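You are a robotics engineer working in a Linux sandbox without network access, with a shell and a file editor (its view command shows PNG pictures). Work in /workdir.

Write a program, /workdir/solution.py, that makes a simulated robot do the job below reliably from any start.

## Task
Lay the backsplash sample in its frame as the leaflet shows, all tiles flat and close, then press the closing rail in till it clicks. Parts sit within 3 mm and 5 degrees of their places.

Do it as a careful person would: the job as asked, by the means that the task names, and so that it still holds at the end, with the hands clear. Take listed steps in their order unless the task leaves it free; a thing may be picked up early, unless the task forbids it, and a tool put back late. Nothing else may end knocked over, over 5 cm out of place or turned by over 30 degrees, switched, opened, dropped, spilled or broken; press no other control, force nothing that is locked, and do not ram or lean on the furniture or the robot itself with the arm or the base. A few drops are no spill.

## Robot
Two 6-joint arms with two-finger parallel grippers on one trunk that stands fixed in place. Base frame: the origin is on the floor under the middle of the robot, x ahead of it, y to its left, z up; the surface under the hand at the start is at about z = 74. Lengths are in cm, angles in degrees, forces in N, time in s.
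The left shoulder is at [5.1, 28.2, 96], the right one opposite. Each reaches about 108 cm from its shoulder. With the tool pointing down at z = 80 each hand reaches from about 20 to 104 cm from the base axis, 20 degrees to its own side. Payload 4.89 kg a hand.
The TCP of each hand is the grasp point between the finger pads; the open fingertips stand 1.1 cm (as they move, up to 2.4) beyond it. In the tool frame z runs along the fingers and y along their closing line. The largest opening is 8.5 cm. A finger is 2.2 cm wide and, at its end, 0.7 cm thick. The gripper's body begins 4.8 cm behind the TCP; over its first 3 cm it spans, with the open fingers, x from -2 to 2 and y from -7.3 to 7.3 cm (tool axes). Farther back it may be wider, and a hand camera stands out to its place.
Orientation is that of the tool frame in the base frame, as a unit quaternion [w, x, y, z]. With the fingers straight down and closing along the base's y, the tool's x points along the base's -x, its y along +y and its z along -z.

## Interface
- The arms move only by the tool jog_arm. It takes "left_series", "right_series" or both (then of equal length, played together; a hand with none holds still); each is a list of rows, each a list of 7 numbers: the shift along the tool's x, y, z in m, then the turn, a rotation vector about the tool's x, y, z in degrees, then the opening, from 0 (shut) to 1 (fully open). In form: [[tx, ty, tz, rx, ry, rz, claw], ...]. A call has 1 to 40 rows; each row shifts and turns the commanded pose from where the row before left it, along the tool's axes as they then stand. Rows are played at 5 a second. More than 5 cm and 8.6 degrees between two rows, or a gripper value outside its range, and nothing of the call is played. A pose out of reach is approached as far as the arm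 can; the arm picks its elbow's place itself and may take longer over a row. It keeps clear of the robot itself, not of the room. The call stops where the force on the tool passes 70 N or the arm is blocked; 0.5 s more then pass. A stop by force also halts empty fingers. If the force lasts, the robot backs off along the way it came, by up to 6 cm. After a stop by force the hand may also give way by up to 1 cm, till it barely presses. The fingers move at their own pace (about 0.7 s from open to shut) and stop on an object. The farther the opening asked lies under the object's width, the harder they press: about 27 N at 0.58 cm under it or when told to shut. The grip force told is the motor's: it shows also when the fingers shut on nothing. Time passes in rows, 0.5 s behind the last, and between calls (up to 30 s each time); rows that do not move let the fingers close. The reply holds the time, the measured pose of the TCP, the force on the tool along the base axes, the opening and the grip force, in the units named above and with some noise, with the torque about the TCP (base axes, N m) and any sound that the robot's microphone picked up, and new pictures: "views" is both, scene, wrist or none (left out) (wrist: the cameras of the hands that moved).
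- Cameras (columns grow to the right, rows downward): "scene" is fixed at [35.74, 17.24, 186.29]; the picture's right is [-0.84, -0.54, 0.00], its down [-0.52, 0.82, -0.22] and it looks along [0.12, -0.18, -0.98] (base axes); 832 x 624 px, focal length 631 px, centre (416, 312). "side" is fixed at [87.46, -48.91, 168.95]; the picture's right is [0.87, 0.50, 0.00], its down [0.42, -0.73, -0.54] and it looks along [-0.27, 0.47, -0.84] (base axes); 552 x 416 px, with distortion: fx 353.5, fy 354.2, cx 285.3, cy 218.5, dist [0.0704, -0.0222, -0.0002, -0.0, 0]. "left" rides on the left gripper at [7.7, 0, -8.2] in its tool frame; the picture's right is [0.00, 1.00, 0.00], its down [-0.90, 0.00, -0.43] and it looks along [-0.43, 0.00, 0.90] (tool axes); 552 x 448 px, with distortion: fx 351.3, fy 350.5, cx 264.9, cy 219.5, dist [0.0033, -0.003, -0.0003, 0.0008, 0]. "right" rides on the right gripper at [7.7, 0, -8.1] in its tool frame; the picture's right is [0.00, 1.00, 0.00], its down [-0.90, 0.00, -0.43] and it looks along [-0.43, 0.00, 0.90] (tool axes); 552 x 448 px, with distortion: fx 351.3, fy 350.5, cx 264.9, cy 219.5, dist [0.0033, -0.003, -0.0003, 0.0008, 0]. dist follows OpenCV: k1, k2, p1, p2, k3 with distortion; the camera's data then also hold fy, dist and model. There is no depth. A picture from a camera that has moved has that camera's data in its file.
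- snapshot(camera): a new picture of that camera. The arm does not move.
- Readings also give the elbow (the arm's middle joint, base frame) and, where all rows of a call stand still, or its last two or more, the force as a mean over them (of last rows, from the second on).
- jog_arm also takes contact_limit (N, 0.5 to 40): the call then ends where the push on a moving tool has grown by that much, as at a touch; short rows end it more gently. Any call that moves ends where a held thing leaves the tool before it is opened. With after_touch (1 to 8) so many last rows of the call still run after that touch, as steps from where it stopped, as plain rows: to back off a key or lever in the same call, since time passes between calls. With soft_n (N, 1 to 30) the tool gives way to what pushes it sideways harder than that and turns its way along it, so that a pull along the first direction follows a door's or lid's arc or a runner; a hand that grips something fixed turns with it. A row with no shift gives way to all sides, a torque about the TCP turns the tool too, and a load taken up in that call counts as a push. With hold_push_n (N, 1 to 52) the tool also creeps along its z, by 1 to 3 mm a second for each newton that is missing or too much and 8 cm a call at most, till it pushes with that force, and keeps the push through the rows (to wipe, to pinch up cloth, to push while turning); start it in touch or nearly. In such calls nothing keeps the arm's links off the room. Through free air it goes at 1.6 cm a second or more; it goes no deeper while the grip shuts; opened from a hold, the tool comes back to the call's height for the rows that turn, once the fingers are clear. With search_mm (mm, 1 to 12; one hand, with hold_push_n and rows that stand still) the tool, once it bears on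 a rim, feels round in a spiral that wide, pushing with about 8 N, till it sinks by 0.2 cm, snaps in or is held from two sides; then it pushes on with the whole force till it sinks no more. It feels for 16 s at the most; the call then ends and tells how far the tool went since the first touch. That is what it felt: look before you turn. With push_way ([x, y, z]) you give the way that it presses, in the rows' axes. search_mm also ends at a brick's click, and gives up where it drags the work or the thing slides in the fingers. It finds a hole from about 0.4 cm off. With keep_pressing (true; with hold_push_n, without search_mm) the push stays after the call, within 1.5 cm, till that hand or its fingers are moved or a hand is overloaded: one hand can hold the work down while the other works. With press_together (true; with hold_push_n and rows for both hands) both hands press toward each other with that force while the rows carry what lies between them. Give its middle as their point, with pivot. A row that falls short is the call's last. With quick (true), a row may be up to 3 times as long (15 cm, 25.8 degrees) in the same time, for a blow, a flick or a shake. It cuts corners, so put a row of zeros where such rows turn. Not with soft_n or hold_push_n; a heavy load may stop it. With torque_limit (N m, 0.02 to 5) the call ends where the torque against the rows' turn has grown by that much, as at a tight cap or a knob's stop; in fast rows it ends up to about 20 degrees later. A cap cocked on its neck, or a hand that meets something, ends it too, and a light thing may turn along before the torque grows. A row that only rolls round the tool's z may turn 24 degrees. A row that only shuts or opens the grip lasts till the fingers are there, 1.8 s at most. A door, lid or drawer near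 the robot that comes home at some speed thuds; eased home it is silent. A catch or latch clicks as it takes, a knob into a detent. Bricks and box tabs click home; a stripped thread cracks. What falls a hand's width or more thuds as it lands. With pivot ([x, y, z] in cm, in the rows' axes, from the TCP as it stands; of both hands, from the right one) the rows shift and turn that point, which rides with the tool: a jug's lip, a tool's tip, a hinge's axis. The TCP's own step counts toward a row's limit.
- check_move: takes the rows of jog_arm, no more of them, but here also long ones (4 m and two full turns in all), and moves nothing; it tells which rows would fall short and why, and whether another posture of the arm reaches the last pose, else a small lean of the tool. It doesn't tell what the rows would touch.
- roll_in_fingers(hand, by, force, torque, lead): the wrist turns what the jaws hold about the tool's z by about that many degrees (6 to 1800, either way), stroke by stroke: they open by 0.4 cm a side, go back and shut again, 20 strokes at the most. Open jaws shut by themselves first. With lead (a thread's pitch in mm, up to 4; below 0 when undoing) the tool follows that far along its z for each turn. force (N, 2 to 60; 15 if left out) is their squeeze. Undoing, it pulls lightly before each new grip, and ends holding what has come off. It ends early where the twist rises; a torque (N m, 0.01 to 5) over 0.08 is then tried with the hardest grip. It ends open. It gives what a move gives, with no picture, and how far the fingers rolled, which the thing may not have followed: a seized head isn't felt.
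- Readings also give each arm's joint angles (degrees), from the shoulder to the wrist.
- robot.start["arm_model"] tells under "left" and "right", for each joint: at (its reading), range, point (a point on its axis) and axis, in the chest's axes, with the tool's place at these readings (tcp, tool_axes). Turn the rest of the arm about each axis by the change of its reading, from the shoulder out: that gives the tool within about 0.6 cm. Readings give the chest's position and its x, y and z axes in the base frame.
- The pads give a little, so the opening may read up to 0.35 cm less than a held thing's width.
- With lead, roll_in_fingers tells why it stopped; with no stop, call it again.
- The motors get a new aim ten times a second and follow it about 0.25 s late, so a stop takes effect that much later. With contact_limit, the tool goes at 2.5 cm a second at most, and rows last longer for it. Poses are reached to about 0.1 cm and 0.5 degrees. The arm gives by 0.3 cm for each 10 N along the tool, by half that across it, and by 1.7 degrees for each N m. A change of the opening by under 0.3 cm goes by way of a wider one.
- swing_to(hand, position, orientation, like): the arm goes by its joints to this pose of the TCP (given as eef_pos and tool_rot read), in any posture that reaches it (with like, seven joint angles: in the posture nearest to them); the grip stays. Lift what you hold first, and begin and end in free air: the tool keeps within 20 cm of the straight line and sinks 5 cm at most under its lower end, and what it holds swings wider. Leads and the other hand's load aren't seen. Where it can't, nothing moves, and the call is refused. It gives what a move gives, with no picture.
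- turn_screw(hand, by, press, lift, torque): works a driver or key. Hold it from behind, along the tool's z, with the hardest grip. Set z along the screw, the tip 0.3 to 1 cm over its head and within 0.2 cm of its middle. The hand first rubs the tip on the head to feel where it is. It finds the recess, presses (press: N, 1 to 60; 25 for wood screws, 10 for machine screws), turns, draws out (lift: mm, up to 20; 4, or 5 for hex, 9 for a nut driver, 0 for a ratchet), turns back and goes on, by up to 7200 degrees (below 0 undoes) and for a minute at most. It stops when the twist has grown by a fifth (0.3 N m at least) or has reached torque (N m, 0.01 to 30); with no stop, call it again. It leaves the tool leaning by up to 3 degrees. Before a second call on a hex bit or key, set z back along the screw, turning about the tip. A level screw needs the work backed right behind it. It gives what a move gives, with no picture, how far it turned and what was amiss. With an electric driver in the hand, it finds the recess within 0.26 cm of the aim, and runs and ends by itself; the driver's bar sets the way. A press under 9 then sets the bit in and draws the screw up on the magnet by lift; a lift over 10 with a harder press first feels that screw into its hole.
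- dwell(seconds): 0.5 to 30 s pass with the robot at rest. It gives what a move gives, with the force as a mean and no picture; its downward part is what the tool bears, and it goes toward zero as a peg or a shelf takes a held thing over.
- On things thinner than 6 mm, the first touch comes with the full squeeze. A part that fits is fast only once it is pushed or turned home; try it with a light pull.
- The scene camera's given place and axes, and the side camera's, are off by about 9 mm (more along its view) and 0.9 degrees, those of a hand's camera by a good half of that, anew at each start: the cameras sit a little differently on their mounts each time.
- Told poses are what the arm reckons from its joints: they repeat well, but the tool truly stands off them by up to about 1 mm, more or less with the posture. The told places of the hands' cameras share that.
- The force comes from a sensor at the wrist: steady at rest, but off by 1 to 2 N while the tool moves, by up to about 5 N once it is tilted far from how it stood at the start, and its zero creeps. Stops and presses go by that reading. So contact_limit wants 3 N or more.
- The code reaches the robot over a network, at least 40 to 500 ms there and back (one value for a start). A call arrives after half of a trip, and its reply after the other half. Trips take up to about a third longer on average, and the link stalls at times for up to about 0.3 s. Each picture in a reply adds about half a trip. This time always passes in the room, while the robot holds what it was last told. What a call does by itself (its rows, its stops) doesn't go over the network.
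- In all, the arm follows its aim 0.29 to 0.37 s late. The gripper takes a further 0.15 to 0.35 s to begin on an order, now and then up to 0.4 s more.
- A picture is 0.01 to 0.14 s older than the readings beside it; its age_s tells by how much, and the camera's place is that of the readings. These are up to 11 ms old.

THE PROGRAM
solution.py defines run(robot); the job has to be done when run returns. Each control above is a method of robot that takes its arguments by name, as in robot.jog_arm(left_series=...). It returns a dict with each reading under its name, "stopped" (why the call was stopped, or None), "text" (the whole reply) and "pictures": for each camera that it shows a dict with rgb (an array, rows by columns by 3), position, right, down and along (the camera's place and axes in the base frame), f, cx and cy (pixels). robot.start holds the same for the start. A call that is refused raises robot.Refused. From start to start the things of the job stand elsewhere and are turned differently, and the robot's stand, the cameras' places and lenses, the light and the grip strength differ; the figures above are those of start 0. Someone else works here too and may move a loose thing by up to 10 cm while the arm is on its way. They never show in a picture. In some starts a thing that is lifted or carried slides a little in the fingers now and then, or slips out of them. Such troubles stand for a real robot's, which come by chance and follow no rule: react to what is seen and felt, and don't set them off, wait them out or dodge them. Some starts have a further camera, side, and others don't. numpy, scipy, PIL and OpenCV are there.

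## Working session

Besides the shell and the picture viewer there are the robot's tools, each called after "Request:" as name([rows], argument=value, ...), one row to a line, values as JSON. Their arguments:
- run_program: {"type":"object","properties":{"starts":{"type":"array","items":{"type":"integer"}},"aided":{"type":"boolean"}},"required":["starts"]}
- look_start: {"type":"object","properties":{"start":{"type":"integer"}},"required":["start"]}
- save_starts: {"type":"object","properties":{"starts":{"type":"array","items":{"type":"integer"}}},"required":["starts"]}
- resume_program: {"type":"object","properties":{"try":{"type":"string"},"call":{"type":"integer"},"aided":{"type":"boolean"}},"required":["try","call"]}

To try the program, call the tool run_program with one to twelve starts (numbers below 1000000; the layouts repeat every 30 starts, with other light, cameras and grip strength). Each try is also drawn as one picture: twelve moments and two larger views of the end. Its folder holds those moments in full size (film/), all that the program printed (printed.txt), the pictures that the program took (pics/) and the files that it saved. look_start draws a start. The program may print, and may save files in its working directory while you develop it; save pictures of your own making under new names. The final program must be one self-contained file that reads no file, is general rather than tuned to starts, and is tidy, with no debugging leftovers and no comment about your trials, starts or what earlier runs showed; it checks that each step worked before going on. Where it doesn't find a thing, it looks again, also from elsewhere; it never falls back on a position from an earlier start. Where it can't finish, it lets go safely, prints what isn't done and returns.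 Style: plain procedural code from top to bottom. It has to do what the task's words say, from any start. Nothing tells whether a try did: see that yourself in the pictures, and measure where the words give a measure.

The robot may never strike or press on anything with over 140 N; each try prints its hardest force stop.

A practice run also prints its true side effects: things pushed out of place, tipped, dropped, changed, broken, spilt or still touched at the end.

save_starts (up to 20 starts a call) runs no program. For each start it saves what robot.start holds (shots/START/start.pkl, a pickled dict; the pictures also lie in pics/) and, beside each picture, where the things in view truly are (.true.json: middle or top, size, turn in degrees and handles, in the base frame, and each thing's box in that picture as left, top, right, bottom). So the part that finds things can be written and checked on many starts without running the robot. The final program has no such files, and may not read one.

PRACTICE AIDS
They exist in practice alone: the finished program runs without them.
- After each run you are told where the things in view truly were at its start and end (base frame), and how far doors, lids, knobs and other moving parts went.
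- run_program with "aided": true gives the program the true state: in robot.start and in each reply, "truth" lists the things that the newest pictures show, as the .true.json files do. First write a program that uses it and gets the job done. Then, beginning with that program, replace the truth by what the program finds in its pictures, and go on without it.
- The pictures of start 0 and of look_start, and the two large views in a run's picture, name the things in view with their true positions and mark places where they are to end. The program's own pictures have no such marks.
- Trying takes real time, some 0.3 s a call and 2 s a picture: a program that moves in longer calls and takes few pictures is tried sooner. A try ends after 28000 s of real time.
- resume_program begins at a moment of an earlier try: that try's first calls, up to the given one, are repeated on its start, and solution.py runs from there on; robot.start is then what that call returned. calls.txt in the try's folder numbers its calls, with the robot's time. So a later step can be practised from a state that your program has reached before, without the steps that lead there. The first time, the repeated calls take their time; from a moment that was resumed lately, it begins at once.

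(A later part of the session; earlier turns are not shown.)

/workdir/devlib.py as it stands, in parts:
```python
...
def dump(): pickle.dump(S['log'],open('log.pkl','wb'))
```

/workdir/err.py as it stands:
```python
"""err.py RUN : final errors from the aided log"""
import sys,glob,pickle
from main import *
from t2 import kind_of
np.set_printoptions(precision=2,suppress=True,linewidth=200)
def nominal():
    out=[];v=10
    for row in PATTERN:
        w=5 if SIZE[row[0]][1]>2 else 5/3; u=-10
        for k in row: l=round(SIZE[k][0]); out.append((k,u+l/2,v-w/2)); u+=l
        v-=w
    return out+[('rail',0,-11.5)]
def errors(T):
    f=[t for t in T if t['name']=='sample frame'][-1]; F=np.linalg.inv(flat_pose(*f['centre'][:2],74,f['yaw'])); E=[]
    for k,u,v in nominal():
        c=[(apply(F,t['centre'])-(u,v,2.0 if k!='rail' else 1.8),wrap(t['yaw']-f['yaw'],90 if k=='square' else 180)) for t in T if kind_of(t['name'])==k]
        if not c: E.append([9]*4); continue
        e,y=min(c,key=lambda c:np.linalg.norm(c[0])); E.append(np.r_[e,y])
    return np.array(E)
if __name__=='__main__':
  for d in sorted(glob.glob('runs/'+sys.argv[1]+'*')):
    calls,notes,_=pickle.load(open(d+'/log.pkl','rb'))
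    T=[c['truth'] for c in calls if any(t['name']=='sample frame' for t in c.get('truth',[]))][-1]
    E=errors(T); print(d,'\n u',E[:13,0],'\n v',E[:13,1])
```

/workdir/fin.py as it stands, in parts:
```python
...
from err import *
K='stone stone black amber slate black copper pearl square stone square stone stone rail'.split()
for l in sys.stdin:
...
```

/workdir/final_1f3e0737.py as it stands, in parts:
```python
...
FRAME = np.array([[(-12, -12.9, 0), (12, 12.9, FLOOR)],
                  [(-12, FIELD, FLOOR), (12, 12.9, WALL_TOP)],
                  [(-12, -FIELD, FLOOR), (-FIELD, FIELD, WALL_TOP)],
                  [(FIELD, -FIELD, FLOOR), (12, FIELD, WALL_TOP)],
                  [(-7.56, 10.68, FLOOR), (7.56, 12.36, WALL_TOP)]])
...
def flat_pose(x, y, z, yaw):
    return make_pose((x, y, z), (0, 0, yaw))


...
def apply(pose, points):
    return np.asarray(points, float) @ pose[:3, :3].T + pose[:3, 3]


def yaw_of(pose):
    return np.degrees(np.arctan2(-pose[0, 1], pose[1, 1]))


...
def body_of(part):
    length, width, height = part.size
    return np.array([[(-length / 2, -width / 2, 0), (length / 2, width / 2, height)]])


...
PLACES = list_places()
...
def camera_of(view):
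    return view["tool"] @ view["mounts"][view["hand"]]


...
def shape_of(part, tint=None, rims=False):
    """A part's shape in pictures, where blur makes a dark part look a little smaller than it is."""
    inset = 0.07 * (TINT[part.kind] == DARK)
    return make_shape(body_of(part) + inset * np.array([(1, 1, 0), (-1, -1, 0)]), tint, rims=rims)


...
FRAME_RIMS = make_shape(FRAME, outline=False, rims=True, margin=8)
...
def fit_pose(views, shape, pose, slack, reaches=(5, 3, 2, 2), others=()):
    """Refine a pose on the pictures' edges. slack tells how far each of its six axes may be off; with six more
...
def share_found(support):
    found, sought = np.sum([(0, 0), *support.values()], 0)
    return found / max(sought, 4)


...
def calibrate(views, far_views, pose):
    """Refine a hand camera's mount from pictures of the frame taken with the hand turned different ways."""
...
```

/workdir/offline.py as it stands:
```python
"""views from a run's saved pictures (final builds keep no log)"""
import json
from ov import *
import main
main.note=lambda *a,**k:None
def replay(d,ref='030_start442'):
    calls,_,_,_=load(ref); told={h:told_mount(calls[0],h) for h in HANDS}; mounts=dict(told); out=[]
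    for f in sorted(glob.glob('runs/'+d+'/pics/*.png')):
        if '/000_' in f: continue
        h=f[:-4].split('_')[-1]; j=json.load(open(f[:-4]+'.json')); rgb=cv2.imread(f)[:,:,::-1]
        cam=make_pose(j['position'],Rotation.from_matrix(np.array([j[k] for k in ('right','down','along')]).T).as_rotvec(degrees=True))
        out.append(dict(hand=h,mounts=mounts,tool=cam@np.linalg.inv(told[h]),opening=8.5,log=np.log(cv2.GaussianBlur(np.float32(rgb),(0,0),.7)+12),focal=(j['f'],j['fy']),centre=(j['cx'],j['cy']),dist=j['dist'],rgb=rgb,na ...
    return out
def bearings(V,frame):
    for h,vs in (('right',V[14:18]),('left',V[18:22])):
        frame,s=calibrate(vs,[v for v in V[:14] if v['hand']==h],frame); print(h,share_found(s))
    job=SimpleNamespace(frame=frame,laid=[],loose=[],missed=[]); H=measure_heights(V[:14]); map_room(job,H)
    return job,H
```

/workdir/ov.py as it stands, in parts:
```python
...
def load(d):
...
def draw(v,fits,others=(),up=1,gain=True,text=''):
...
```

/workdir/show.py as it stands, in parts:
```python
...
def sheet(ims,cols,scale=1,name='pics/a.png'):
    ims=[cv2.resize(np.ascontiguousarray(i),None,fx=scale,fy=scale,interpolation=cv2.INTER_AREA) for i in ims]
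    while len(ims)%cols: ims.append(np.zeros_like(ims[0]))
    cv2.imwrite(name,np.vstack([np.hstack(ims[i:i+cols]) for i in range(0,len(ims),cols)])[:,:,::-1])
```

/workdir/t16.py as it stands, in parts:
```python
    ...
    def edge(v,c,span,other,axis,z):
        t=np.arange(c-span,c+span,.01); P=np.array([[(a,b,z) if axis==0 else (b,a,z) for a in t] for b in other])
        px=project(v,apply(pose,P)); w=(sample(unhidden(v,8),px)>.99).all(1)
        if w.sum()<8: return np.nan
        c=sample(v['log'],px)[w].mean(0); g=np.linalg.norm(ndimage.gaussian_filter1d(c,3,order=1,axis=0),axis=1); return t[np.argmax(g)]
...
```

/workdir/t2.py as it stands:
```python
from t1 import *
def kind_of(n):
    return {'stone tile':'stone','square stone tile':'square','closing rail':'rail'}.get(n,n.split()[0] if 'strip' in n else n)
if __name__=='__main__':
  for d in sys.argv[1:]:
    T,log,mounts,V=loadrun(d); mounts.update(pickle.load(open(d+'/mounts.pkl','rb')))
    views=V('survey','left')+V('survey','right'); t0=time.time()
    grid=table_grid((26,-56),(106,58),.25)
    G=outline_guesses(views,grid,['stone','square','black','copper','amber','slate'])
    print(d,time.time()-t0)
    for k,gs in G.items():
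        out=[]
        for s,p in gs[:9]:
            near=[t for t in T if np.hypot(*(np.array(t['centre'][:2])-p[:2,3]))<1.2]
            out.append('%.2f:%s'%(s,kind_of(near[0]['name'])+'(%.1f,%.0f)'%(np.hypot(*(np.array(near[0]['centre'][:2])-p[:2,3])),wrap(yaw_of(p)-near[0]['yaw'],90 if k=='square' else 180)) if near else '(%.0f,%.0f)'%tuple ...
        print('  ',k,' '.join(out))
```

```bash
cd /workdir && cat src/f_laying.py
```

```text
# ---------------------------------------------------------------- laying tiles

def bring_over(job, place, tool_at, attempt):
    """Carry the held part to tool_at(turn) and refit the frame from there, or else from higher up. Returns the turn,
    or None. At a later attempt the frame has just been seen whole, so poor pictures are no reason to stop."""
    held, outward = job.held, job.frame[:3, 0] * (1 if place.last else -1)
    ways = ways_to_lay(job, held.hand, np.linalg.inv(held.pose), place)
    _, turn = min(ways, key=lambda way: way[0] - 10 * tool_at(way[1])[:3, 0] @ outward)
    for height in (0, 8):
        if travel(job, held.hand, shifted(tool_at(turn), (0, 0, height)), pace=3.0):
            return None
        view = look(job, held.hand)
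        note("held", held.kind, height, true_step(held.kind, held_pose(job)))
        if follow_frame(job, [view], obstacles(job)[1:] + [(body_of(held), held_pose(job))]):
            return turn
    return turn if attempt > 0 else None


def start_over(job, place):
    """Put down a part that would not go in, and see that the frame is still where it was."""
    put_down(job, place)
    if not follow_frame(job, [look_at(job, job.hand, job.frame[:3, 3], 34)], obstacles(job)[1:]):
        look_again(job)


def set_in(job, place, attempt):
    """Put the held tile on the frame's floor, a finger's room behind its place and against the side it abuts.
    The tile that closes a wide row dips one end first and is levelled once that end touches its neighbour
    (or, at every other attempt, the wall). Returns where the tile lies in the frame, or None if it is still held."""
    held, hand = job.held, job.held.hand
    length, width, _ = held.size
    tight = place.last and width > BEHIND
    side = 1 if place.last and (attempt % 2 or not tight) else -1
    dip, height = (np.degrees(0.75 / length), 0.8) if tight else (0, 0.45)

    def tool_at(turn, gap=0.5, height=CARRY - FLOOR, dip=0):
        end = shifted(place.pose, (side * (length / 2 - gap), -BEHIND, height)) @ make_pose(turn=(0, side * dip, 0))
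        return job.frame @ end @ flat_pose(-side * length / 2, 0, 0, turn) @ np.linalg.inv(held.pose)

    turn = bring_over(job, place, tool_at, attempt)
    if turn is None:
        return None
    move(job, hand, tool_at(turn, 0.5, 2.2, dip), 0.7)
    if feel(job, hand, tool_at(turn, 0.5, height, dip), 4.0, 0.2):
        note("early", step_between(tool_at(turn, 0, 0) @ held.pose, held_pose(job)), true_step(held.kind, held_pose(job)))
        return None
    for _ in range(2):
        touched = feel(job, hand, tool_at(turn, -0.9, height, dip), 3.5, 0.06)
        gap = side * (tool_at(turn, 0, height, dip) - job.aim[hand])[:3, 3] @ job.frame[:3, 0]
        note("nudged", gap, bool(touched), job.reading[hand + "_wrist_force"])
        if gap < 0.15:
            break
    if not touched or (tight and feel(job, hand, tool_at(turn, gap, height - 0.1), 5.0, 0.06)):
        note("not level", step_between(tool_at(turn, 0, 0) @ held.pose, held_pose(job)), job.reading[hand + "_wrist_force"])
        move(job, hand, shifted(job.aim[hand], -0.1 * side * job.frame[:3, 0]))
        return None
    feel(job, hand, tool_at(turn, gap + 0.02, -0.3), 4.0, 0.12)
    lying = np.linalg.inv(job.frame) @ held_pose(job)
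    note("landed", lying[:3, 3] - place.pose[:3, 3], bool(job.reading["stopped"]), job.reading[hand + "_wrist_force"])
    let_go(job)
    return flat_pose(place.pose[0, 3], lying[1, 3], FLOOR, 0)


def push_home(job, place, lying):
    """Push a tile from behind, with the edges of both fingers, up to the row before it."""
    hand, (length, width, _) = job.hand, place.size
    opening = min(length - 3.8, 7.0)

    def tool_at(v, height, turn):
        return job.frame @ tool_down((lying[0, 3], v - width / 2 - 1.1, FLOOR + height + tip_depth(opening)), turn)

    start, end = lying[1, 3] - 0.5, place.pose[1, 3]
    ways = {turn: [tool_at(start, 2.4, turn), tool_at(end, 0, turn)] for turn in (90, -90)}
    turn = min(ways, key=lambda turn: crowding(job, hand, ways[turn]) - turn / 90
               + 999 * (not reachable(hand, *ways[turn])))
    move(job, hand, tool_at(start, 2.4, turn), 3.0, opening)
    if not feel(job, hand, tool_at(start, 0.3, turn), 5.0, 0.3):
        for _ in range(3):
            short = (tool_at(end, 0.3, turn) - where(job, hand))[:3, 3] @ job.frame[:3, 1]
            if short < 0.04 or feel(job, hand, shifted(job.aim[hand], short * job.frame[:3, 1]), 9.0, 0.2):
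                break
        note("pushed", step_between(tool_at(end, 0.3, turn), where(job, hand)), bool(job.reading["stopped"]), job.reading[hand + "_wrist_force"])
        move(job, hand, shifted(job.aim[hand], -0.4 * job.frame[:3, 1]))
    rise(job, hand, 3.0)


def measure_tile(job, place, swing):
    """Where a tile lies in the frame, seen from straight over its free edge; None if it is not near its place."""
    edge = apply(job.frame @ place.pose, (-0.3 * place.pose[0, 3], -place.size[1] / 2, 0))
    view = look_at(job, job.hand, edge, 27, yaw_of(job.aim[job.hand]) + swing, 0.03)
    shape = shape_of(place)
    follow_frame(job, [view], obstacles(job)[1:] + [(shape.boxes, job.frame @ place.pose)])
    steps = step_grid((1, 0.6, 0.05), (5, 4, 1)) - (0, 0.35, 0, 0, 0, 0)
    pose = search_pose([view], shape, job.frame @ place.pose, steps, [(FRAME, job.frame)])
    pose, support = fit_pose([view], shape, pose, (0.1, 0.2, 0, 0, 0, 1.5), (3, 2, 2), [(FRAME, job.frame)])
    note("check", place.kind, step_between(job.frame @ place.pose, pose)[[0, 1, 5]], true_step(place.kind, job.frame @ place.pose), support=support, view=view, fits=[(shape, pose)], place=place, laid=list(job.laid), frame=job.frame)
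    return np.linalg.inv(job.frame) @ pose if share_found(support) > 0.45 else None


def lay_tile(job, place, attempt):
    """Set the held tile in, push it home and see that it is there. False if it had to be put down again."""
    lying = set_in(job, place, attempt)
    if lying is None:
        start_over(job, place)
        return False
    for tolerance in (0.17, 0.22, 0.28):
        push_home(job, place, lying)
        seen = measure_tile(job, place, 0)
        seen = measure_tile(job, place, 90) if seen is None else seen
        off = step_between(place.pose, lying if seen is None else seen)
        if abs(off[1]) < tolerance and abs(off[5]) < 10 * tolerance and abs(off[0]) < 0.28:
            return True
        lying = shifted(place.pose, (0, min(off[1] - np.radians(abs(off[5])) * place.size[0] / 2, 0), 0))
    raise Lost(job.frame @ place.pose)


# ---------------------------------------------------------------- the closing rail

def press_rail(job, place):
    """Press on the rail with shut fingers, in its middle and then over its pegs, till it has clicked."""
    hand = job.hand

    def tool_at(u, height, yaw):
        return job.frame @ place.pose @ tool_down((u, 0, place.size[2] + height + tip_depth(0)), yaw)

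    for u, force in ((0, 15), (-8, 30), (8, 30), (0, 45)):
        ways = {yaw: [tool_at(u, 0, yaw), tool_at(u, 3, yaw)] for yaw in (0, 90, 180, 270)}
        yaw = min(ways, key=lambda yaw: crowding(job, hand, ways[yaw]) + 999 * (not reachable(hand, *ways[yaw]))
                  + abs(wrap(yaw_of(ways[yaw][0]) - yaw_of(job.aim[hand]))) / 10)
        move(job, hand, tool_at(u, 3, yaw), 3.0)
        set_fingers(job, hand, 0)
        feel(job, hand, tool_at(u, -0.3, yaw), 5.0, 0.2)
        height = -step_between(tool_at(u, 0, yaw), where(job, hand))[2]
        if -0.2 < height < 0.7:
            play(job, hand, [job.aim[hand]] * 6, hold_push_n=force)
            height = -step_between(tool_at(u, 0, yaw), where(job, hand))[2]
        move(job, hand, tool_at(u, 3, yaw))
        job.aim[hand] = where(job, hand)
        note("pressed", u, height, job.sounds)
        if abs(height) > 0.3:
            raise Lost(job.frame @ place.pose)
        if any("snap" in sound or "click" in sound for sound in job.sounds):
            return
    raise Stuck("the rail is down in its place, but no click was heard")


def fit_rail(job, place, attempt):
    """Feel the held rail's pegs into their holes and press it home. False if it had to be put down again."""
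    held, hand = job.held, job.held.hand

    def tool_at(turn, height=CARRY - FLOOR + 0.7):
        return job.frame @ place.pose @ flat_pose(0, -0.05, height, turn) @ np.linalg.inv(held.pose)

    def in_holes():
        note("rail at", step_between(job.frame @ place.pose, held_pose(job)), job.reading["stopped"])
        return held_pose(job)[2, 3] < TABLE + FLOOR + 0.72

    turn = bring_over(job, place, tool_at, attempt)
    if turn is not None:
        job.sounds.clear()
        move(job, hand, tool_at(turn, 2.4), 0.7)
        feel(job, hand, tool_at(turn, 0.5), 5.0, 0.1)
        for _ in range(3):
            if not in_holes():
                play(job, hand, [job.aim[hand]] * 2, hold_push_n=12, search_mm=4)
        if in_holes():
            let_go(job)
            press_rail(job, place)
            return True
    start_over(job, place)
    return False
```

```bash
cd /workdir && cat t62.py; ls runs/036_start514/pics | tail -30 | tr '\n' ' '; ls runs/036_start514; python3 - <<'EOF'
import json,glob
f=sorted(glob.glob('/workdir/shots/0/**/*.true.json',recursive=True))[0]; print(f); j=json.load(open(f)); print(json.dumps(j)[:1800])
EOF
```

```text
import json
from ov import *
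from err import nominal
calls,notes,T,view=load('030_start432'); M={h:told_mount(calls[0],h) for h in HANDS}
def V(f):
    h=f.split('_')[-1]; j=json.load(open(f+'.json')); rgb=cv2.imread(f+'.png')[:,:,::-1]
    cam=make_pose(j['position'],Rotation.from_matrix(np.array([j[k] for k in ('right','down','along')]).T).as_rotvec(degrees=True))
    return dict(hand=h,mounts=dict(M),tool=cam@np.linalg.inv(M[h]),opening=8.5,log=np.log(cv2.GaussianBlur(np.float32(rgb),(0,0),.7)+12),focal=(j['f'],j['fy']),centre=(j['cx'],j['cy']),dist=j['dist'],rgb=rgb)
ims=[]
for f,idx in (('459_left',[8,9,10,11]),('482_left',[8,9,10,11,12])):
    v=V('runs/034_start492/pics/'+f); F=flat_pose(67.2,-4.38,74,-87.4)
    F=search_pose([v],FRAME_RIMS,F,step_grid((0,1,.07),(1,1,.07),(2,.5,.25),(5,2,.5)))
    oth=[(body_of(p),F@p.pose) for p in PLACES[:idx[-1]+1]]
    F,s=fit_pose([v],FRAME_RIMS,F,(.3,.3,.3,.5,.5,.5),(5,4,3,2),oth); print(f,'frame share %.2f'%share_found(s)); fits=[(FRAME_RIMS,F)]
    for i in idx[-2:] if f[:3]=='482' else idx[-1:]:
        p=PLACES[i]; sh=shape_of(p); q,s=fit_pose([v],sh,F@p.pose,(.1,.2,0,0,0,1.5),(3,2,2),[(FRAME,F)]); fits.append((sh,q))
        e=(np.linalg.inv(F)@q)[:2,3]-nominal()[i][1:]; print('  ',nominal()[i],'off',e,'= %.2f'%np.linalg.norm(e),'share %.2f'%share_found(s))
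    ims.append(draw(v,fits,up=1.5))
sheet(ims,2,1)
298_left.json 298_left.png 304_left.json 304_left.png 319_left.json 319_left.png 322_right.json 322_right.png 329_right.json 329_right.png 346_right.json 346_right.png 349_left.json 349_left.png 355_left.json 355_left.png 369_left.json 369_left.png 371_left.json 371_left.png 377_left.json 377_left.png 392_left.json 392_left.png 395_right.json 395_right.png 397_right.json 397_right.png 404_right.json 404_right.png calls.txt
film
film.png
pics
printed.txt
solution.py
/workdir/shots/0/pics/000_left.true.json
{"time_s": 0.0, "things": [{"name": "sample frame", "centre": [67.3, -0.2, 75.3], "size": [24.0, 25.8, 2.7], "yaw": 89.0, "tilt": 0, "foot_top_z": [74.0, 76.7], "box": [-22, -14, 155, 249]}, {"name": "stone tile", "centre": [42.3, 12.2, 74.6], "size": [10.0, 5.0, 1.2], "yaw": -173.0, "tilt": 0, "foot_top_z": [74.0, 75.2]}, {"name": "stone tile", "centre": [43.2, 23.9, 74.6], "size": [10.0, 5.0, 1.2], "yaw": -59.0, "tilt": 0, "foot_top_z": [74.0, 75.2]}, {"name": "black strip", "centre": [43.7, -24.9, 74.6], "size": [13.0, 1.6, 1.2], "yaw": 141.0, "tilt": 0, "foot_top_z": [74.0, 75.2]}, {"name": "amber strip", "centre": [43.6, -14.9, 74.6], "size": [7.0, 1.6, 1.2], "yaw": 131.0, "tilt": 0, "foot_top_z": [74.0, 75.2]}, {"name": "slate strip", "centre": [43.5, -35.6, 74.6], "size": [7.0, 1.6, 1.2], "yaw": 129.0, "tilt": 0, "foot_top_z": [74.0, 75.2]}, {"name": "black strip", "centre": [65.9, -21.4, 74.6], "size": [13.0, 1.6, 1.2], "yaw": -74.0, "tilt": 0, "foot_top_z": [74.0, 75.2]}, {"name": "copper strip", "centre": [52.7, -22.0, 74.6], "size": [13.0, 1.6, 1.2], "yaw": 96.0, "tilt": 0, "foot_top_z": [74.0, 75.2]}, {"name": "pearl strip", "centre": [81.0, -35.5, 74.6], "size": [7.0, 1.6, 1.2], "yaw": 86.0, "tilt": 0, "foot_top_z":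 [74.0, 75.2]}, {"name": "square stone tile", "centre": [46.8, 40.2, 74.6], "size": [5.0, 5.0, 1.2], "yaw": -178.0, "tilt": 0, "foot_top_z": [74.0, 75.2]}, {"name": "stone tile", "centre": [43.9, -2.0, 74.6], "size": [10.0, 5.0, 1.2], "yaw": -67.0, "tilt": 0, "foot_top_z": [74.0, 75.2]}, {"name": "square stone tile", "centre": [60.0, -39.0, 74.6], "size": [5.0, 5.0, 1.2], "yaw": 168.0, "tilt": 0, "foot_top_z": [74.0, 75.2]}, {"name": "stone tile", "centre": [74.4, 18.7, 74.6], "size": [10.0, 5.0, 1.2], "yaw": -25.0, "tilt": 0, "foot_top_z": [74.0
```

```bash
cd /workdir && cat > t71.py <<'EOF'
from offline import *
from err import nominal
K='stone stone black amber slate black copper pearl square stone square stone stone rail'.split()
a=np.array('76.6 4.9 -94|83.8 -0.6 86,74.3 5.2 -94,79.0 1.2 -94,80.4 -1.9 -94,79.7 11.2 86,81.1 8.2 -94,77.9 8.4 86,77.1 -1.6 86,74.9 12.7 -4,84.6 9.4 86,73.7 -2.2 176,69.7 10.6 86,68.9 0.6 86,65.2 5.8 86'.replace('|',' ').replace(',',' ').split(),float).reshape(-1,3)
Fi=np.linalg.inv(flat_pose(*a[0,:2],0,a[0,2]))
for k,u,v in nominal():
    e=min((apply(Fi,(*p[:2],0))[:2]-(u,v) for kk,p in zip(K,a[1:]) if kk==k),key=np.linalg.norm); print(k,u,round(v,2),e,'%.2f'%np.linalg.norm(e))
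V=replay('036_start514'); F0=flat_pose(76.6,4.9,74,-94)
job,H=bearings(V,F0); F0=job.frame; print('frame',F0[:2,3],yaw_of(F0))
ims=[]; n=0
for v in V[22:]:
    cam=camera_of(v); ray=cam[:3,2]; hit=cam[:3,3]+ray*(75.4-cam[2,3])/ray[2]
    if ray[2]>-0.97 or np.linalg.norm(hit[:2]-F0[:2,3])>11 or n>12: continue
    p=PLACES[n]; edge=apply(F0@p.pose,(-0.3*p.pose[0,3],-p.size[1]/2,0))
    if np.linalg.norm(hit[:2]-edge[:2])>1.5: continue
    oth=[(body_of(q),F0@q.pose) for q in PLACES[:n+1]]
    F,s=fit_pose([v],FRAME_RIMS,F0,(.2,.2,0,0,0,.5),(5,4,3,2),oth); sh=shape_of(p)
    q,s2=fit_pose([v],sh,F@p.pose,(.1,.2,0,0,0,1.5),(3,2,2),[(FRAME,F)])
    e=(np.linalg.inv(F)@q)[:2,3]-nominal()[n][1:]; print(v['name'],p.kind,e,'= %.2f'%np.linalg.norm(e),'shares %.2f %.2f'%(share_found(s),share_found(s2)))
    if n>=7: ims.append(draw(v,[(FRAME_RIMS,F),(sh,q)],text=v['name']))
    n+=1
print(sheet(ims,3,1))
EOF
python3 t71.py; cat show.py
```

```text
stone -5.0 7.5 [-0.05  0.17] 0.17
stone 5.0 7.5 [-0.02  0.07] 0.07
black -3.5 4.17 [-0.11  0.09] 0.14
amber 6.5 4.17 [0.02 0.1 ] 0.10
slate -6.5 2.5 [-0.    0.15] 0.15
black 3.5 2.5 [0.02 0.15] 0.15
copper -3.5 0.83 [-0.08  0.22] 0.23
pearl 6.5 0.83 [-0.05  0.12] 0.13
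square -7.5 -2.5 [-0.16  0.26] 0.31
stone 0.0 -2.5 [-0.14  0.18] 0.23
square 7.5 -2.5 [-0.22  0.1 ] 0.24
stone -5.0 -7.5 [-0.2   0.22] 0.30
stone 5.0 -7.5 [-0.17  0.12] 0.21
rail 0 -11.5 [-0.1   0.06] 0.12
right 0.9458705357142857
left 0.9393179538615848
frame [76.69  5.06] -94.30857745897231
import pickle,cv2,numpy as np,sys
def sheet(ims,cols,scale=1,name='pics/a.png'):
    ims=[cv2.resize(np.ascontiguousarray(i),None,fx=scale,fy=scale,interpolation=cv2.INTER_AREA) for i in ims]
    while len(ims)%cols: ims.append(np.zeros_like(ims[0]))
    cv2.imwrite(name,np.vstack([np.hstack(ims[i:i+cols]) for i in range(0,len(ims),cols)])[:,:,::-1])Traceback (most recent call last):
  File "/workdir/t71.py", line 22, in <module>
    print(sheet(ims,3,1))
          ~~~~~^^^^^^^^^
  File "/workdir/show.py", line 5, in sheet
    cv2.imwrite(name,np.vstack([np.hstack(ims[i:i+cols]) for i in range(0,len(ims),cols)])[:,:,::-1])
                     ~~~~~~~~~^^^^^^^^^^^^^^^^^^^^^^^^^^^^^^^^^^^^^^^^^^^^^^^^^^^^^^^^^^^^
    return _nx.concatenate(arrs, 0, dtype=dtype, casting=casting)
           ~~~~~~~~~~~~~~~^^^^^^^^^^^^^^^^^^^^^^^^^^^^^^^^^^^^^^^
ValueError: need at least one array to concatenate
```

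```bash
cd /workdir && python3 - <<'EOF'
s=open('t71.py').read()
s=s.replace("    cam=camera_of(v); ray=cam[:3,2]; hit=cam[:3,3]+ray*(75.4-cam[2,3])/ray[2]\n    if ray[2]>-0.97 or np.linalg.norm(hit[:2]-F0[:2,3])>11 or n>12: continue\n","    hit=camera_of(v)[:3,3]\n    if n>12: continue\n")
s=s.replace("    if np.linalg.norm(hit[:2]-edge[:2])>1.5: continue\n","    if np.linalg.norm(hit[:2]-edge[:2])>3.5 or hit[2]<99: continue\n")
s=s.replace("ims=[]; n=0","""for yaw in (yaw_of(F0),):
    Fi=np.linalg.inv(flat_pose(*a[0,:2],0,yaw)); print('listing with measured yaw: max %.2f'%max(min(np.linalg.norm(apply(Fi,(*p[:2],0))[:2]-(u,v)) for kk,p in zip(K,a[1:]) if kk==k) for k,u,v in nominal()))
ims=[]; n=0""")
open('t71.py','w').write(s)
EOF
python3 t71.py | tail -18; grep -n "def look_at" -A18 src/c_arms.py
```

```text
stone -5.0 7.5 [-0.05  0.17] 0.17
stone 5.0 7.5 [-0.02  0.07] 0.07
black -3.5 4.17 [-0.11  0.09] 0.14
amber 6.5 4.17 [0.02 0.1 ] 0.10
slate -6.5 2.5 [-0.    0.15] 0.15
black 3.5 2.5 [0.02 0.15] 0.15
copper -3.5 0.83 [-0.08  0.22] 0.23
pearl 6.5 0.83 [-0.05  0.12] 0.13
square -7.5 -2.5 [-0.16  0.26] 0.31
stone 0.0 -2.5 [-0.14  0.18] 0.23
square 7.5 -2.5 [-0.22  0.1 ] 0.24
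stone -5.0 -7.5 [-0.2   0.22] 0.30
stone 5.0 -7.5 [-0.17  0.12] 0.21
rail 0 -11.5 [-0.1   0.06] 0.12
right 0.9458705357142857
left 0.9393179538615848
frame [76.69  5.06] -94.30857745897231
listing with measured yaw: max 0.27
161:def look_at(job, hand, point, distance, yaw=None, slant=0.25):
162-    """A picture of point from about that far, with the hand at about that yaw as far as reach and room allow.
163-    slant is the tangent of the angle between the line of sight and the fingers."""
164-    yaw = yaw_of(job.aim[hand]) if yaw is None else yaw
165-    options = []
166-    for turn in range(-180, 180, 30):
167-        for lean in (0, 15, -15, 30):
168-            tool = tool_down((0, 0, 0), yaw + turn, lean)
169-            tool = shifted(tool, point - apply(tool, (7.7 - slant * distance, 0, distance - 8.2)))
170-            if reachable(hand, tool):
171-                options.append((crowding(job, hand, [tool]) + abs(lean) + abs(turn) / 3, tool))
172-    if options:
173-        travel(job, hand, min(options, key=lambda option: option[0])[1], FULL_OPENING)
174-    return look(job, hand)
175-
176-Traceback (most recent call last):
  File "/workdir/t71.py", line 24, in <module>
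    print(sheet(ims,3,1))
          ~~~~~^^^^^^^^^
  File "/workdir/show.py", line 5, in sheet
    cv2.imwrite(name,np.vstack([np.hstack(ims[i:i+cols]) for i in range(0,len(ims),cols)])[:,:,::-1])
                     ~~~~~~~~~^^^^^^^^^^^^^^^^^^^^^^^^^^^^^^^^^^^^^^^^^^^^^^^^^^^^^^^^^^^^
    return _nx.concatenate(arrs, 0, dtype=dtype, casting=casting)
           ~~~~~~~~~~~~~~~^^^^^^^^^^^^^^^^^^^^^^^^^^^^^^^^^^^^^^^
ValueError: need at least one array to concatenate
```

```bash
cd /workdir && cat > t72.py <<'EOF'
from offline import *
from err import nominal
V=replay('036_start514'); F0=flat_pose(76.6,4.9,74,-94)
for h,vs in (('right',V[14:18]),('left',V[18:22])):
    F0,s=calibrate(vs,[v for v in V[:14] if v['hand']==h],F0)
pickle.dump((F0,V[0]['mounts']),open('/tmp/j514.pkl','wb'))
for v in V[22:]:
    c=apply(np.linalg.inv(F0),camera_of(v)[:3,3])
    if abs(c[:2]).max()<16: print(v['name'],c,end=' | ')
print()
for p in PLACES[:13]: print(p.kind,apply(p.pose,(-0.3*p.pose[0,3],-p.size[1]/2,0))[:2],end=' ')
EOF
python3 t72.py
```

```text
071_left [-12.53   5.41  15.65] | 087_left [-3.31 -3.11 27.43] | 097_left [13.58  6.04 15.63] | 115_left [ 3.87 -3.21 27.42] | 126_right [-10.54   2.65  16.09] | 141_right [-2.62 -4.42 27.63] | 150_right [13.97  2.01 16.11] | 164_right [ 4.08  2.83 28.7 ] | 174_right [ 1.89  0.46 16.14] | 188_right [-4.81 -6.2  27.67] | 197_right [10.82  0.43 16.07] | 211_right [ 2.08  1.23 28.83] | 220_right [-10.51  -0.53  16.06] | 234_right [-2.55 -7.63 27.67] | 243_right [11.51 -1.09 17.86] | 257_right [ 4.5  -0.65 28.81] | 282_left [-11.94  -4.43  17.27] | 296_left [-4.94 -6.01 28.58] | 304_left [-7.57 -4.51 15.61] | 319_left [ 0.11 -6.1  28.55] | 329_right [15.91 -4.4  15.71] | 346_right [ 5.12 -5.86 28.79] | 355_left [-12.53  -9.48  15.76] | 369_left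 [ -3.37 -11.04  28.53] | 392_left [  3.78 -11.    28.61] | 404_right [ -7.55 -11.34  17.44] | 
stone [-3.53  5.03] stone [3.53 5.03] black [-2.48  3.39] amber [4.58 3.39] slate [-4.58  1.74] black [2.48 1.74] copper [-2.48  0.1 ] pearl [4.58 0.1 ] square [-5.28 -4.89] stone [-0.04 -4.89] square [ 5.28 -4.89] stone [-3.53 -9.89] stone [ 3.53 -9.89] 
```

```bash
cd /workdir && cat > t73.py <<'EOF'
from offline import *
from err import nominal
V={v['name']:v for v in replay('036_start514')}; F0,M=pickle.load(open('/tmp/j514.pkl','rb')); ims=[]
for n,name in enumerate('087_left 115_left 141_right 164_right 188_right 211_right 234_right 257_right 296_left 319_left 346_right 369_left 392_left'.split()):
    v=V[name]; v['mounts']=M; p=PLACES[n]; oth=[(body_of(q),F0@q.pose) for q in PLACES[:n+1]]
    F,s=fit_pose([v],FRAME_RIMS,F0,(.2,.2,0,0,0,.5),(5,4,3,2),oth); sh=shape_of(p)
    q,s2=fit_pose([v],sh,F@p.pose,(.1,.2,0,0,0,1.5),(3,2,2),[(FRAME,F)])
    e=(np.linalg.inv(F)@q)[:2,3]-nominal()[n][1:]; print(name,p.kind,e,'= %.2f'%np.linalg.norm(e),'shares %.2f %.2f'%(share_found(s),share_found(s2)))
    if n in (8,12): ims.append(draw(v,[(FRAME_RIMS,F),(sh,q)],up=1.3,text=name))
sheet(ims,2,1)
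EOF
python3 t73.py
```

```text
087_left stone [-0.   -0.04] = 0.04 shares 0.84 0.69
115_left stone [-0.01 -0.05] = 0.05 shares 0.80 0.73
141_right black [-0.09  0.02] = 0.09 shares 0.88 0.58
164_right amber [0.04 0.07] = 0.08 shares 0.89 1.00
188_right slate [-0.02 -0.  ] = 0.02 shares 0.90 0.93
211_right black [0.09 0.12] = 0.14 shares 0.90 0.85
234_right copper [-0.07  0.18] = 0.19 shares 0.90 0.98
257_right pearl [0.02 0.16] = 0.16 shares 0.89 1.00
296_left square [0.   0.13] = 0.13 shares 0.90 1.00
319_left stone [-0.06  0.15] = 0.16 shares 0.90 0.81
346_right square [-0.08  0.15] = 0.17 shares 0.92 0.94
369_left stone [-0.03  0.1 ] = 0.11 shares 0.91 0.67
392_left stone [-0.03  0.2 ] = 0.21 shares 0.89 0.89
```

View /workdir/pics/a.png

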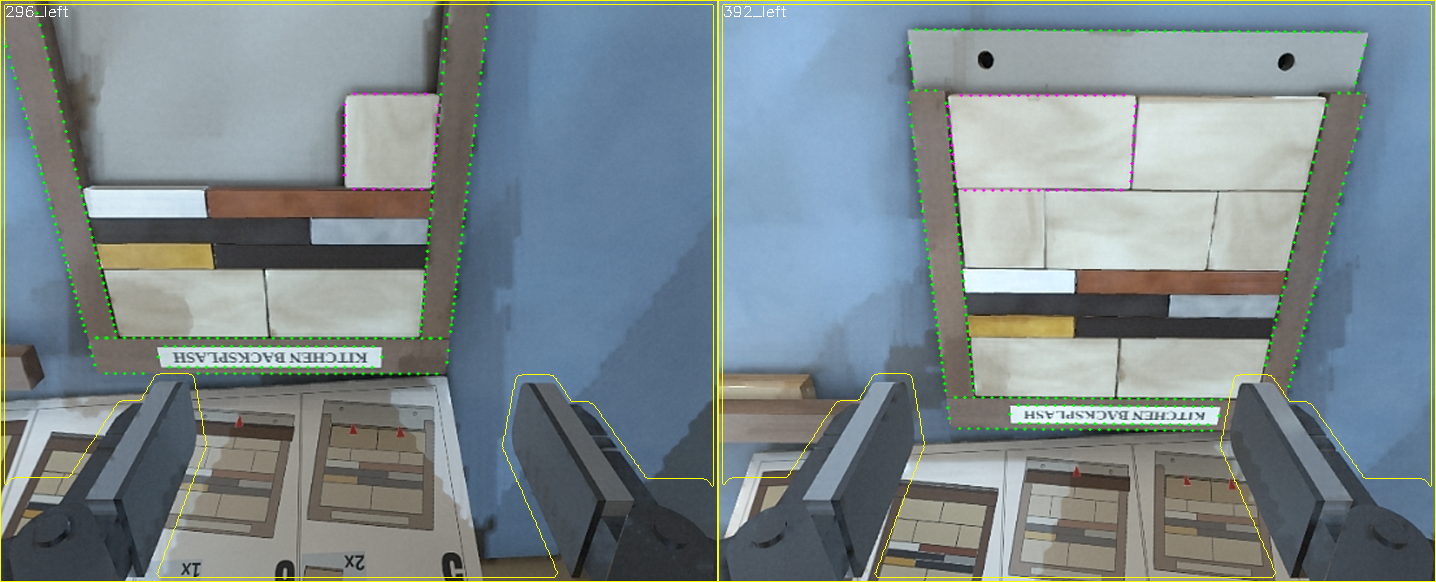

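```bash
cd /workdir && head -5 runs/036_start512/calls.txt; for d in runs/036_*; do echo "== $d: $(grep -c . $d/calls.txt) calls; $(grep -c Looking $d/printed.txt) looks"; grep -i -n "thud\|left the\|slip\|slid\|short\|block\|refus" $d/calls.txt | cut -c1-170 | head -8; done; sed 's/[0-9.-]\+//g' runs/036_*/calls.txt | sort | uniq -c | sort -rn | head -20
```

```text
1 1.4 s jog_arm
2 2.5 s jog_arm
3 4.7 s jog_arm
4 6.9 s jog_arm
5 7.8 s jog_arm
== runs/036_start502: 384 calls; 2 looks
== runs/036_start507: 365 calls; 1 looks
== runs/036_start509: 383 calls; 2 looks
== runs/036_start510: 354 calls; 0 looks
== runs/036_start511: 393 calls; 0 looks
== runs/036_start512: 433 calls; 3 looks
== runs/036_start513: 389 calls; 0 looks
== runs/036_start514: 371 calls; 1 looks
== runs/036_start515: 375 calls; 1 looks
== runs/036_start516: 358 calls; 0 looks
== runs/036_start532: 386 calls; 1 looks
   4191   s jog_arm
```

```bash
cd /workdir && cat src/e_picking.py | grep -v "^ *note(" | sed -n 85,224p
```

```text
    goal = max(options, key=lambda option: option[0])[1]
    hand, tool = min(tools, key=lambda item: crowding(job, item[0], [item[1]]) + posture(*item).stretch)
    take_turn(job, hand)
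    travel(job, hand, moved(tool, LOOK_BACK), 0)
    look(job, hand)
    move(job, hand, shifted(tool, (0, 0, 2.0)))
    if feel(job, hand, shifted(tool, (0, 0, -0.5)), 4.0, 0.2):
        start = job.aim[hand]
        play(job, hand, [start] * 3 + line(hand, start, shifted(start, (goal - part.pose)[:3, 3]), 0.25), hold_push_n=6)
    rise(job, hand, 4.0)
    return goal


def refit_part(job, views, part):
    """Refine a part's pose in close pictures. False if it is not where it was."""
    others, stereo = obstacles(job), len(views) > 1
    shape = shape_of(part, TINT[part.kind] if part.flat else None, rims=not stereo)
    steps = step_grid((0, 1.0, 0.1), (1, 1.0, 0.1), (2, 0.75 * stereo, 0.25), (5, 8, 1)) * (1 if part.flat else 0.4)
    pose = search_pose(views, shape, part.pose, steps, others)
    pose, support = fit_pose(views, shape, pose, (0.5, 0.5, 0.3 * stereo, 0, 0, 3), others=others)
    if stereo:
        pose, support = fit_pose(views, shape_of(part), pose, (0.2, 0.2, 0.1, 0, 0, 1), (3, 2, 2), others)
    doubted = misses_at(job, part.pose) > 0 or not part.flat
    if share_found(support) < 0.4 or (best_both_ways(support) < 0.6 and not doubted):
        return False
    part.pose = pose
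    return not is_holder(views, part)


def pick_up(job, part, hand, grip, opening):
    """Grip a loose part and lift it. False if it was not there or the grip failed."""
    take_turn(job, hand)
    views = []
    if part.kind == "rail":
        views.append(look_at(job, hand, part.pose[:3, 3], 26, wrap(yaw_of(part.pose) + 90, 180)))
    if travel(job, hand, moved(part.pose @ grip, LOOK_BACK), opening):
        return False
    if not refit_part(job, views + [look(job, hand)], part):
        return False
    goal = part.pose @ grip
    move(job, hand, moved(goal, (0, 0, -2.0, 0, 0, 0)))
    feel(job, hand, goal, 5.0, 0.3)
    if step_between(goal, where(job, hand))[2] > -0.5:
        set_fingers(job, hand, 0)
        width, (length, *across) = job.reading[hand + "_width"], part.size
        across.sort(key=lambda size: abs(size - width))
        if abs(across[0] - width) < 0.25:
            grip = moved(grip, step_between(goal, where(job, hand)) * (1, 0, 1, 0, 1, 0))
            job.held = SimpleNamespace(kind=part.kind, size=(length, *across), pose=np.linalg.inv(grip), hand=hand,
                                       origin=part.pose, flat=part.flat and across[0] > across[1])
            if part.kind == "rail" and job.holder is None:
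                job.holder = part.pose
            rise(job, hand, max(TABLE + CARRY - part.pose[2, 3], 2.5), 1.0)
            return True
        set_fingers(job, hand, opening)
    back_off(job, hand, 7.0)
    return False


def held_pose(job):
    return where(job, job.held.hand) @ job.held.pose


def let_go(job):
    held, job.held = job.held, None
    set_fingers(job, held.hand, held.size[1] + 0.55)
    back_off(job, held.hand, 2.0, 0.7)


def free_spot(job, place, grip):
    """A pose on the bare table for the held part, near where it came from, with room for the hand in this grip and
    within reach of a hand that can lay it."""
    held, cells = job.held, table_cells()
    taken = [(pose, boxes[0]) for boxes, pose in obstacles(job)]
    taken += [(pose, HOLDER) for pose in job.missed + [job.holder] if pose is not None]
    room = np.min([job.room[..., 1] - 4] + [distance_to(cells, pose, box) for pose, box in taken], 0)
    outline = np.vstack([[(x, y, 0) for x in np.linspace(-0.5, 0.5, 7) * held.size[0]
                          for y in np.linspace(-0.5, 0.5, 5) * (held.size[1] + 4)],
                         apply(grip, [(x, 0, -z) for x in (-2, 2) for z in range(0, 16, 3)])])
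    upright, options = grip_on(held), []
    layers = [hand for hand in HANDS if ways_to_lay(job, hand, upright, place)]
    for x, y in table_grid((38, -36), (82, 37), 2.0).reshape(-1, 2):
        for yaw in range(0, 360, 45):
            pose = flat_pose(x, y, TABLE + PEGS * (held.kind == "rail"), yaw)
            gap = ndimage.map_coordinates(room, (apply(pose, outline)[:, :2] - MAP_LOW).T, order=1).min()
            if gap > 0.5 and reachable(held.hand, pose @ grip, shifted(pose @ grip, (0, 0, CARRY))):
                again = [crowding(job, hand, [pose @ upright]) for hand in layers if reachable(hand, pose @ upright)]
                options.append((crowding(job, held.hand, [pose @ grip]) + min(again + [300]) - 10 * min(gap, 5)
                                + np.linalg.norm((pose - held.origin)[:2, 3])
                                + abs(wrap(yaw - yaw_of(held.origin))) / 15, pose))
    return min(options, key=lambda option: option[0])[1] if options else held.origin


def put_down(job, place):
    """Set the held part down where it can be gripped afresh. A strip that is on its side, and held high enough, is
    set on its edge so that it rolls onto its broad face."""
    held, hand, grip = job.held, job.held.hand, np.linalg.inv(job.held.pose)
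    _, width, height = held.size
    topple = on_its_side(held) and apply(grip, (0, 0, tip_depth(width)))[2] > 0.9
    if topple:
        grip = make_pose((0, -height / 2, 0), (-TOPPLE, 0, 0)) @ shifted(grip, (0, -width / 2, 0))
    rise(job, hand, max(TABLE + CARRY + 0.7 - held_pose(job)[2, 3], 0), 1.0)
    spot = free_spot(job, place, grip)
    above = shifted(spot, (0, 0, TABLE + CARRY + 0.7 - spot[2, 3]))
    travel(job, hand, above @ grip, pace=3.0)
    look(job, hand)
    feel(job, hand, shifted(spot, (0, 0, -0.6)) @ grip, 4.0, 0.25)
    early = (where(job, hand) - spot @ grip)[2, 3]
    let_go(job)
    rise(job, hand, 4.0)
    if early > 1.0 or topple:
        raise Lost(spot)
    job.loose.append(SimpleNamespace(kind=held.kind, size=held.size, pose=spot, flat=not on_its_side(held)))


def fetch(job, place):
    """Get a part for this place into a hand, in a grip in which it can be laid. False if that takes another go."""
    target = job.frame @ place.pose
    parts = [part for part in job.loose if part.kind == place.kind]
    if not parts:
        raise Lost(None)
    part = min(parts, key=lambda part: np.linalg.norm((part.pose - target)[:2, 3]) + 99 * part.flat)
    job.loose = [other for other in job.loose if other is not part]
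    choice = choose_grip(job, part, place)
    if choice is None:
        raise Lost(drag_clear(job, part))
    hand, part.pose, grip, opening = choice
    if not pick_up(job, part, hand, grip, opening):
        job.missed.append(part.pose)
        raise Lost(part.pose)
    if job.held.flat and ways_to_lay(job, hand, np.linalg.inv(job.held.pose), place):
        return True
    put_down(job, place)
    return False
```

```bash
cd /workdir && cat > t74.py <<'EOF'
import json,glob,cv2,numpy as np
from show import sheet
np.set_printoptions(precision=1,suppress=True)
ims=[]
for d in sorted(glob.glob('runs/036_*')):
    fs=[f[:-4] for f in sorted(glob.glob(d+'/pics/*.png')) if '/000_' not in f]
    J=[json.load(open(f+'.json')) for f in fs]; P=np.array([j['position'] for j in J])
    want=[l.split()[3] for l in open(d+'/printed.txt') if l.startswith('Looking')]; i=22; k=0
    while i<len(fs)-2:
        A=P[i:i+3]; D=[np.linalg.norm(A[a]-A[b]) for a,b in((0,1),(1,2),(0,2))]
        n=[int(f.split('/')[-1][:3]) for f in fs[i-1:i+3]]
        if (abs(A[:,2]-106.4)<3.2).all() and max(D)<30 and len({f.split('_')[-1] for f in fs[i:i+3]})==1:
            print(d[-3:],n,want[k] if k<len(want) else '?',A.mean(0),'before',P[i-1])
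            for f,t in ((fs[i-1],'before'),(fs[i],want[k] if k<len(want) else '?')):
                im=cv2.imread(f+'.png')[:,:,::-1]; im=np.uint8(255*(im/255)**.75); cv2.putText(im,d[-3:]+' '+f.split('/')[-1][:3]+' '+t,(6,30),0,1,(255,255,0),2); ims.append(im)
            k+=1; i+=3
        else: i+=1
    if k!=len(want): print(d,'events',k,'printed',want)
sheet(ims,6,.55)
EOF
python3 t74.py
```

```text
502 [67, 76, 79, 82] stone [ 68.7   4.3 106.3] before [62.6 29.5 91.4]
502 [136, 146, 148, 150] black [ 63.7 -25.8 106.3] before [ 62.9 -33.4  91.6]
507 [350, 358, 360, 362] stone [ 60.5  39.4 106.2] before [59.9 31.7 91.4]
509 [66, 74, 77, 79] stone [ 67.9  25.2 106.2] before [65.1 32.2 91.4]
509 [347, 355, 357, 360] stone [ 70.7  32.1 106.4] before [71.4 51.1 91.3]
512 [207, 215, 217, 220] slate [ 47.7   8.6 106.3] before [38.4  9.8 91.7]
512 [247, 250, 252, 254] black [ 52.5 -16.8 106.3] before [ 46.1 -12.7  91.8]
512 [420, 429, 431, 433] stone [ 88.   35.5 106.3] before [84.3 28.8 91.3]
514 [260, 269, 271, 273] square [ 48.6  38.7 107.1] before [46.8 30.1 89.5]
515 [219, 228, 230, 232] copper [ 64.8 -15.1 106.2] before [ 66.  -22.6  91.7]
532 [290, 295, 297, 299] stone [ 60.3  -4.9 106.3] before [60.3  2.7 89.3]
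```

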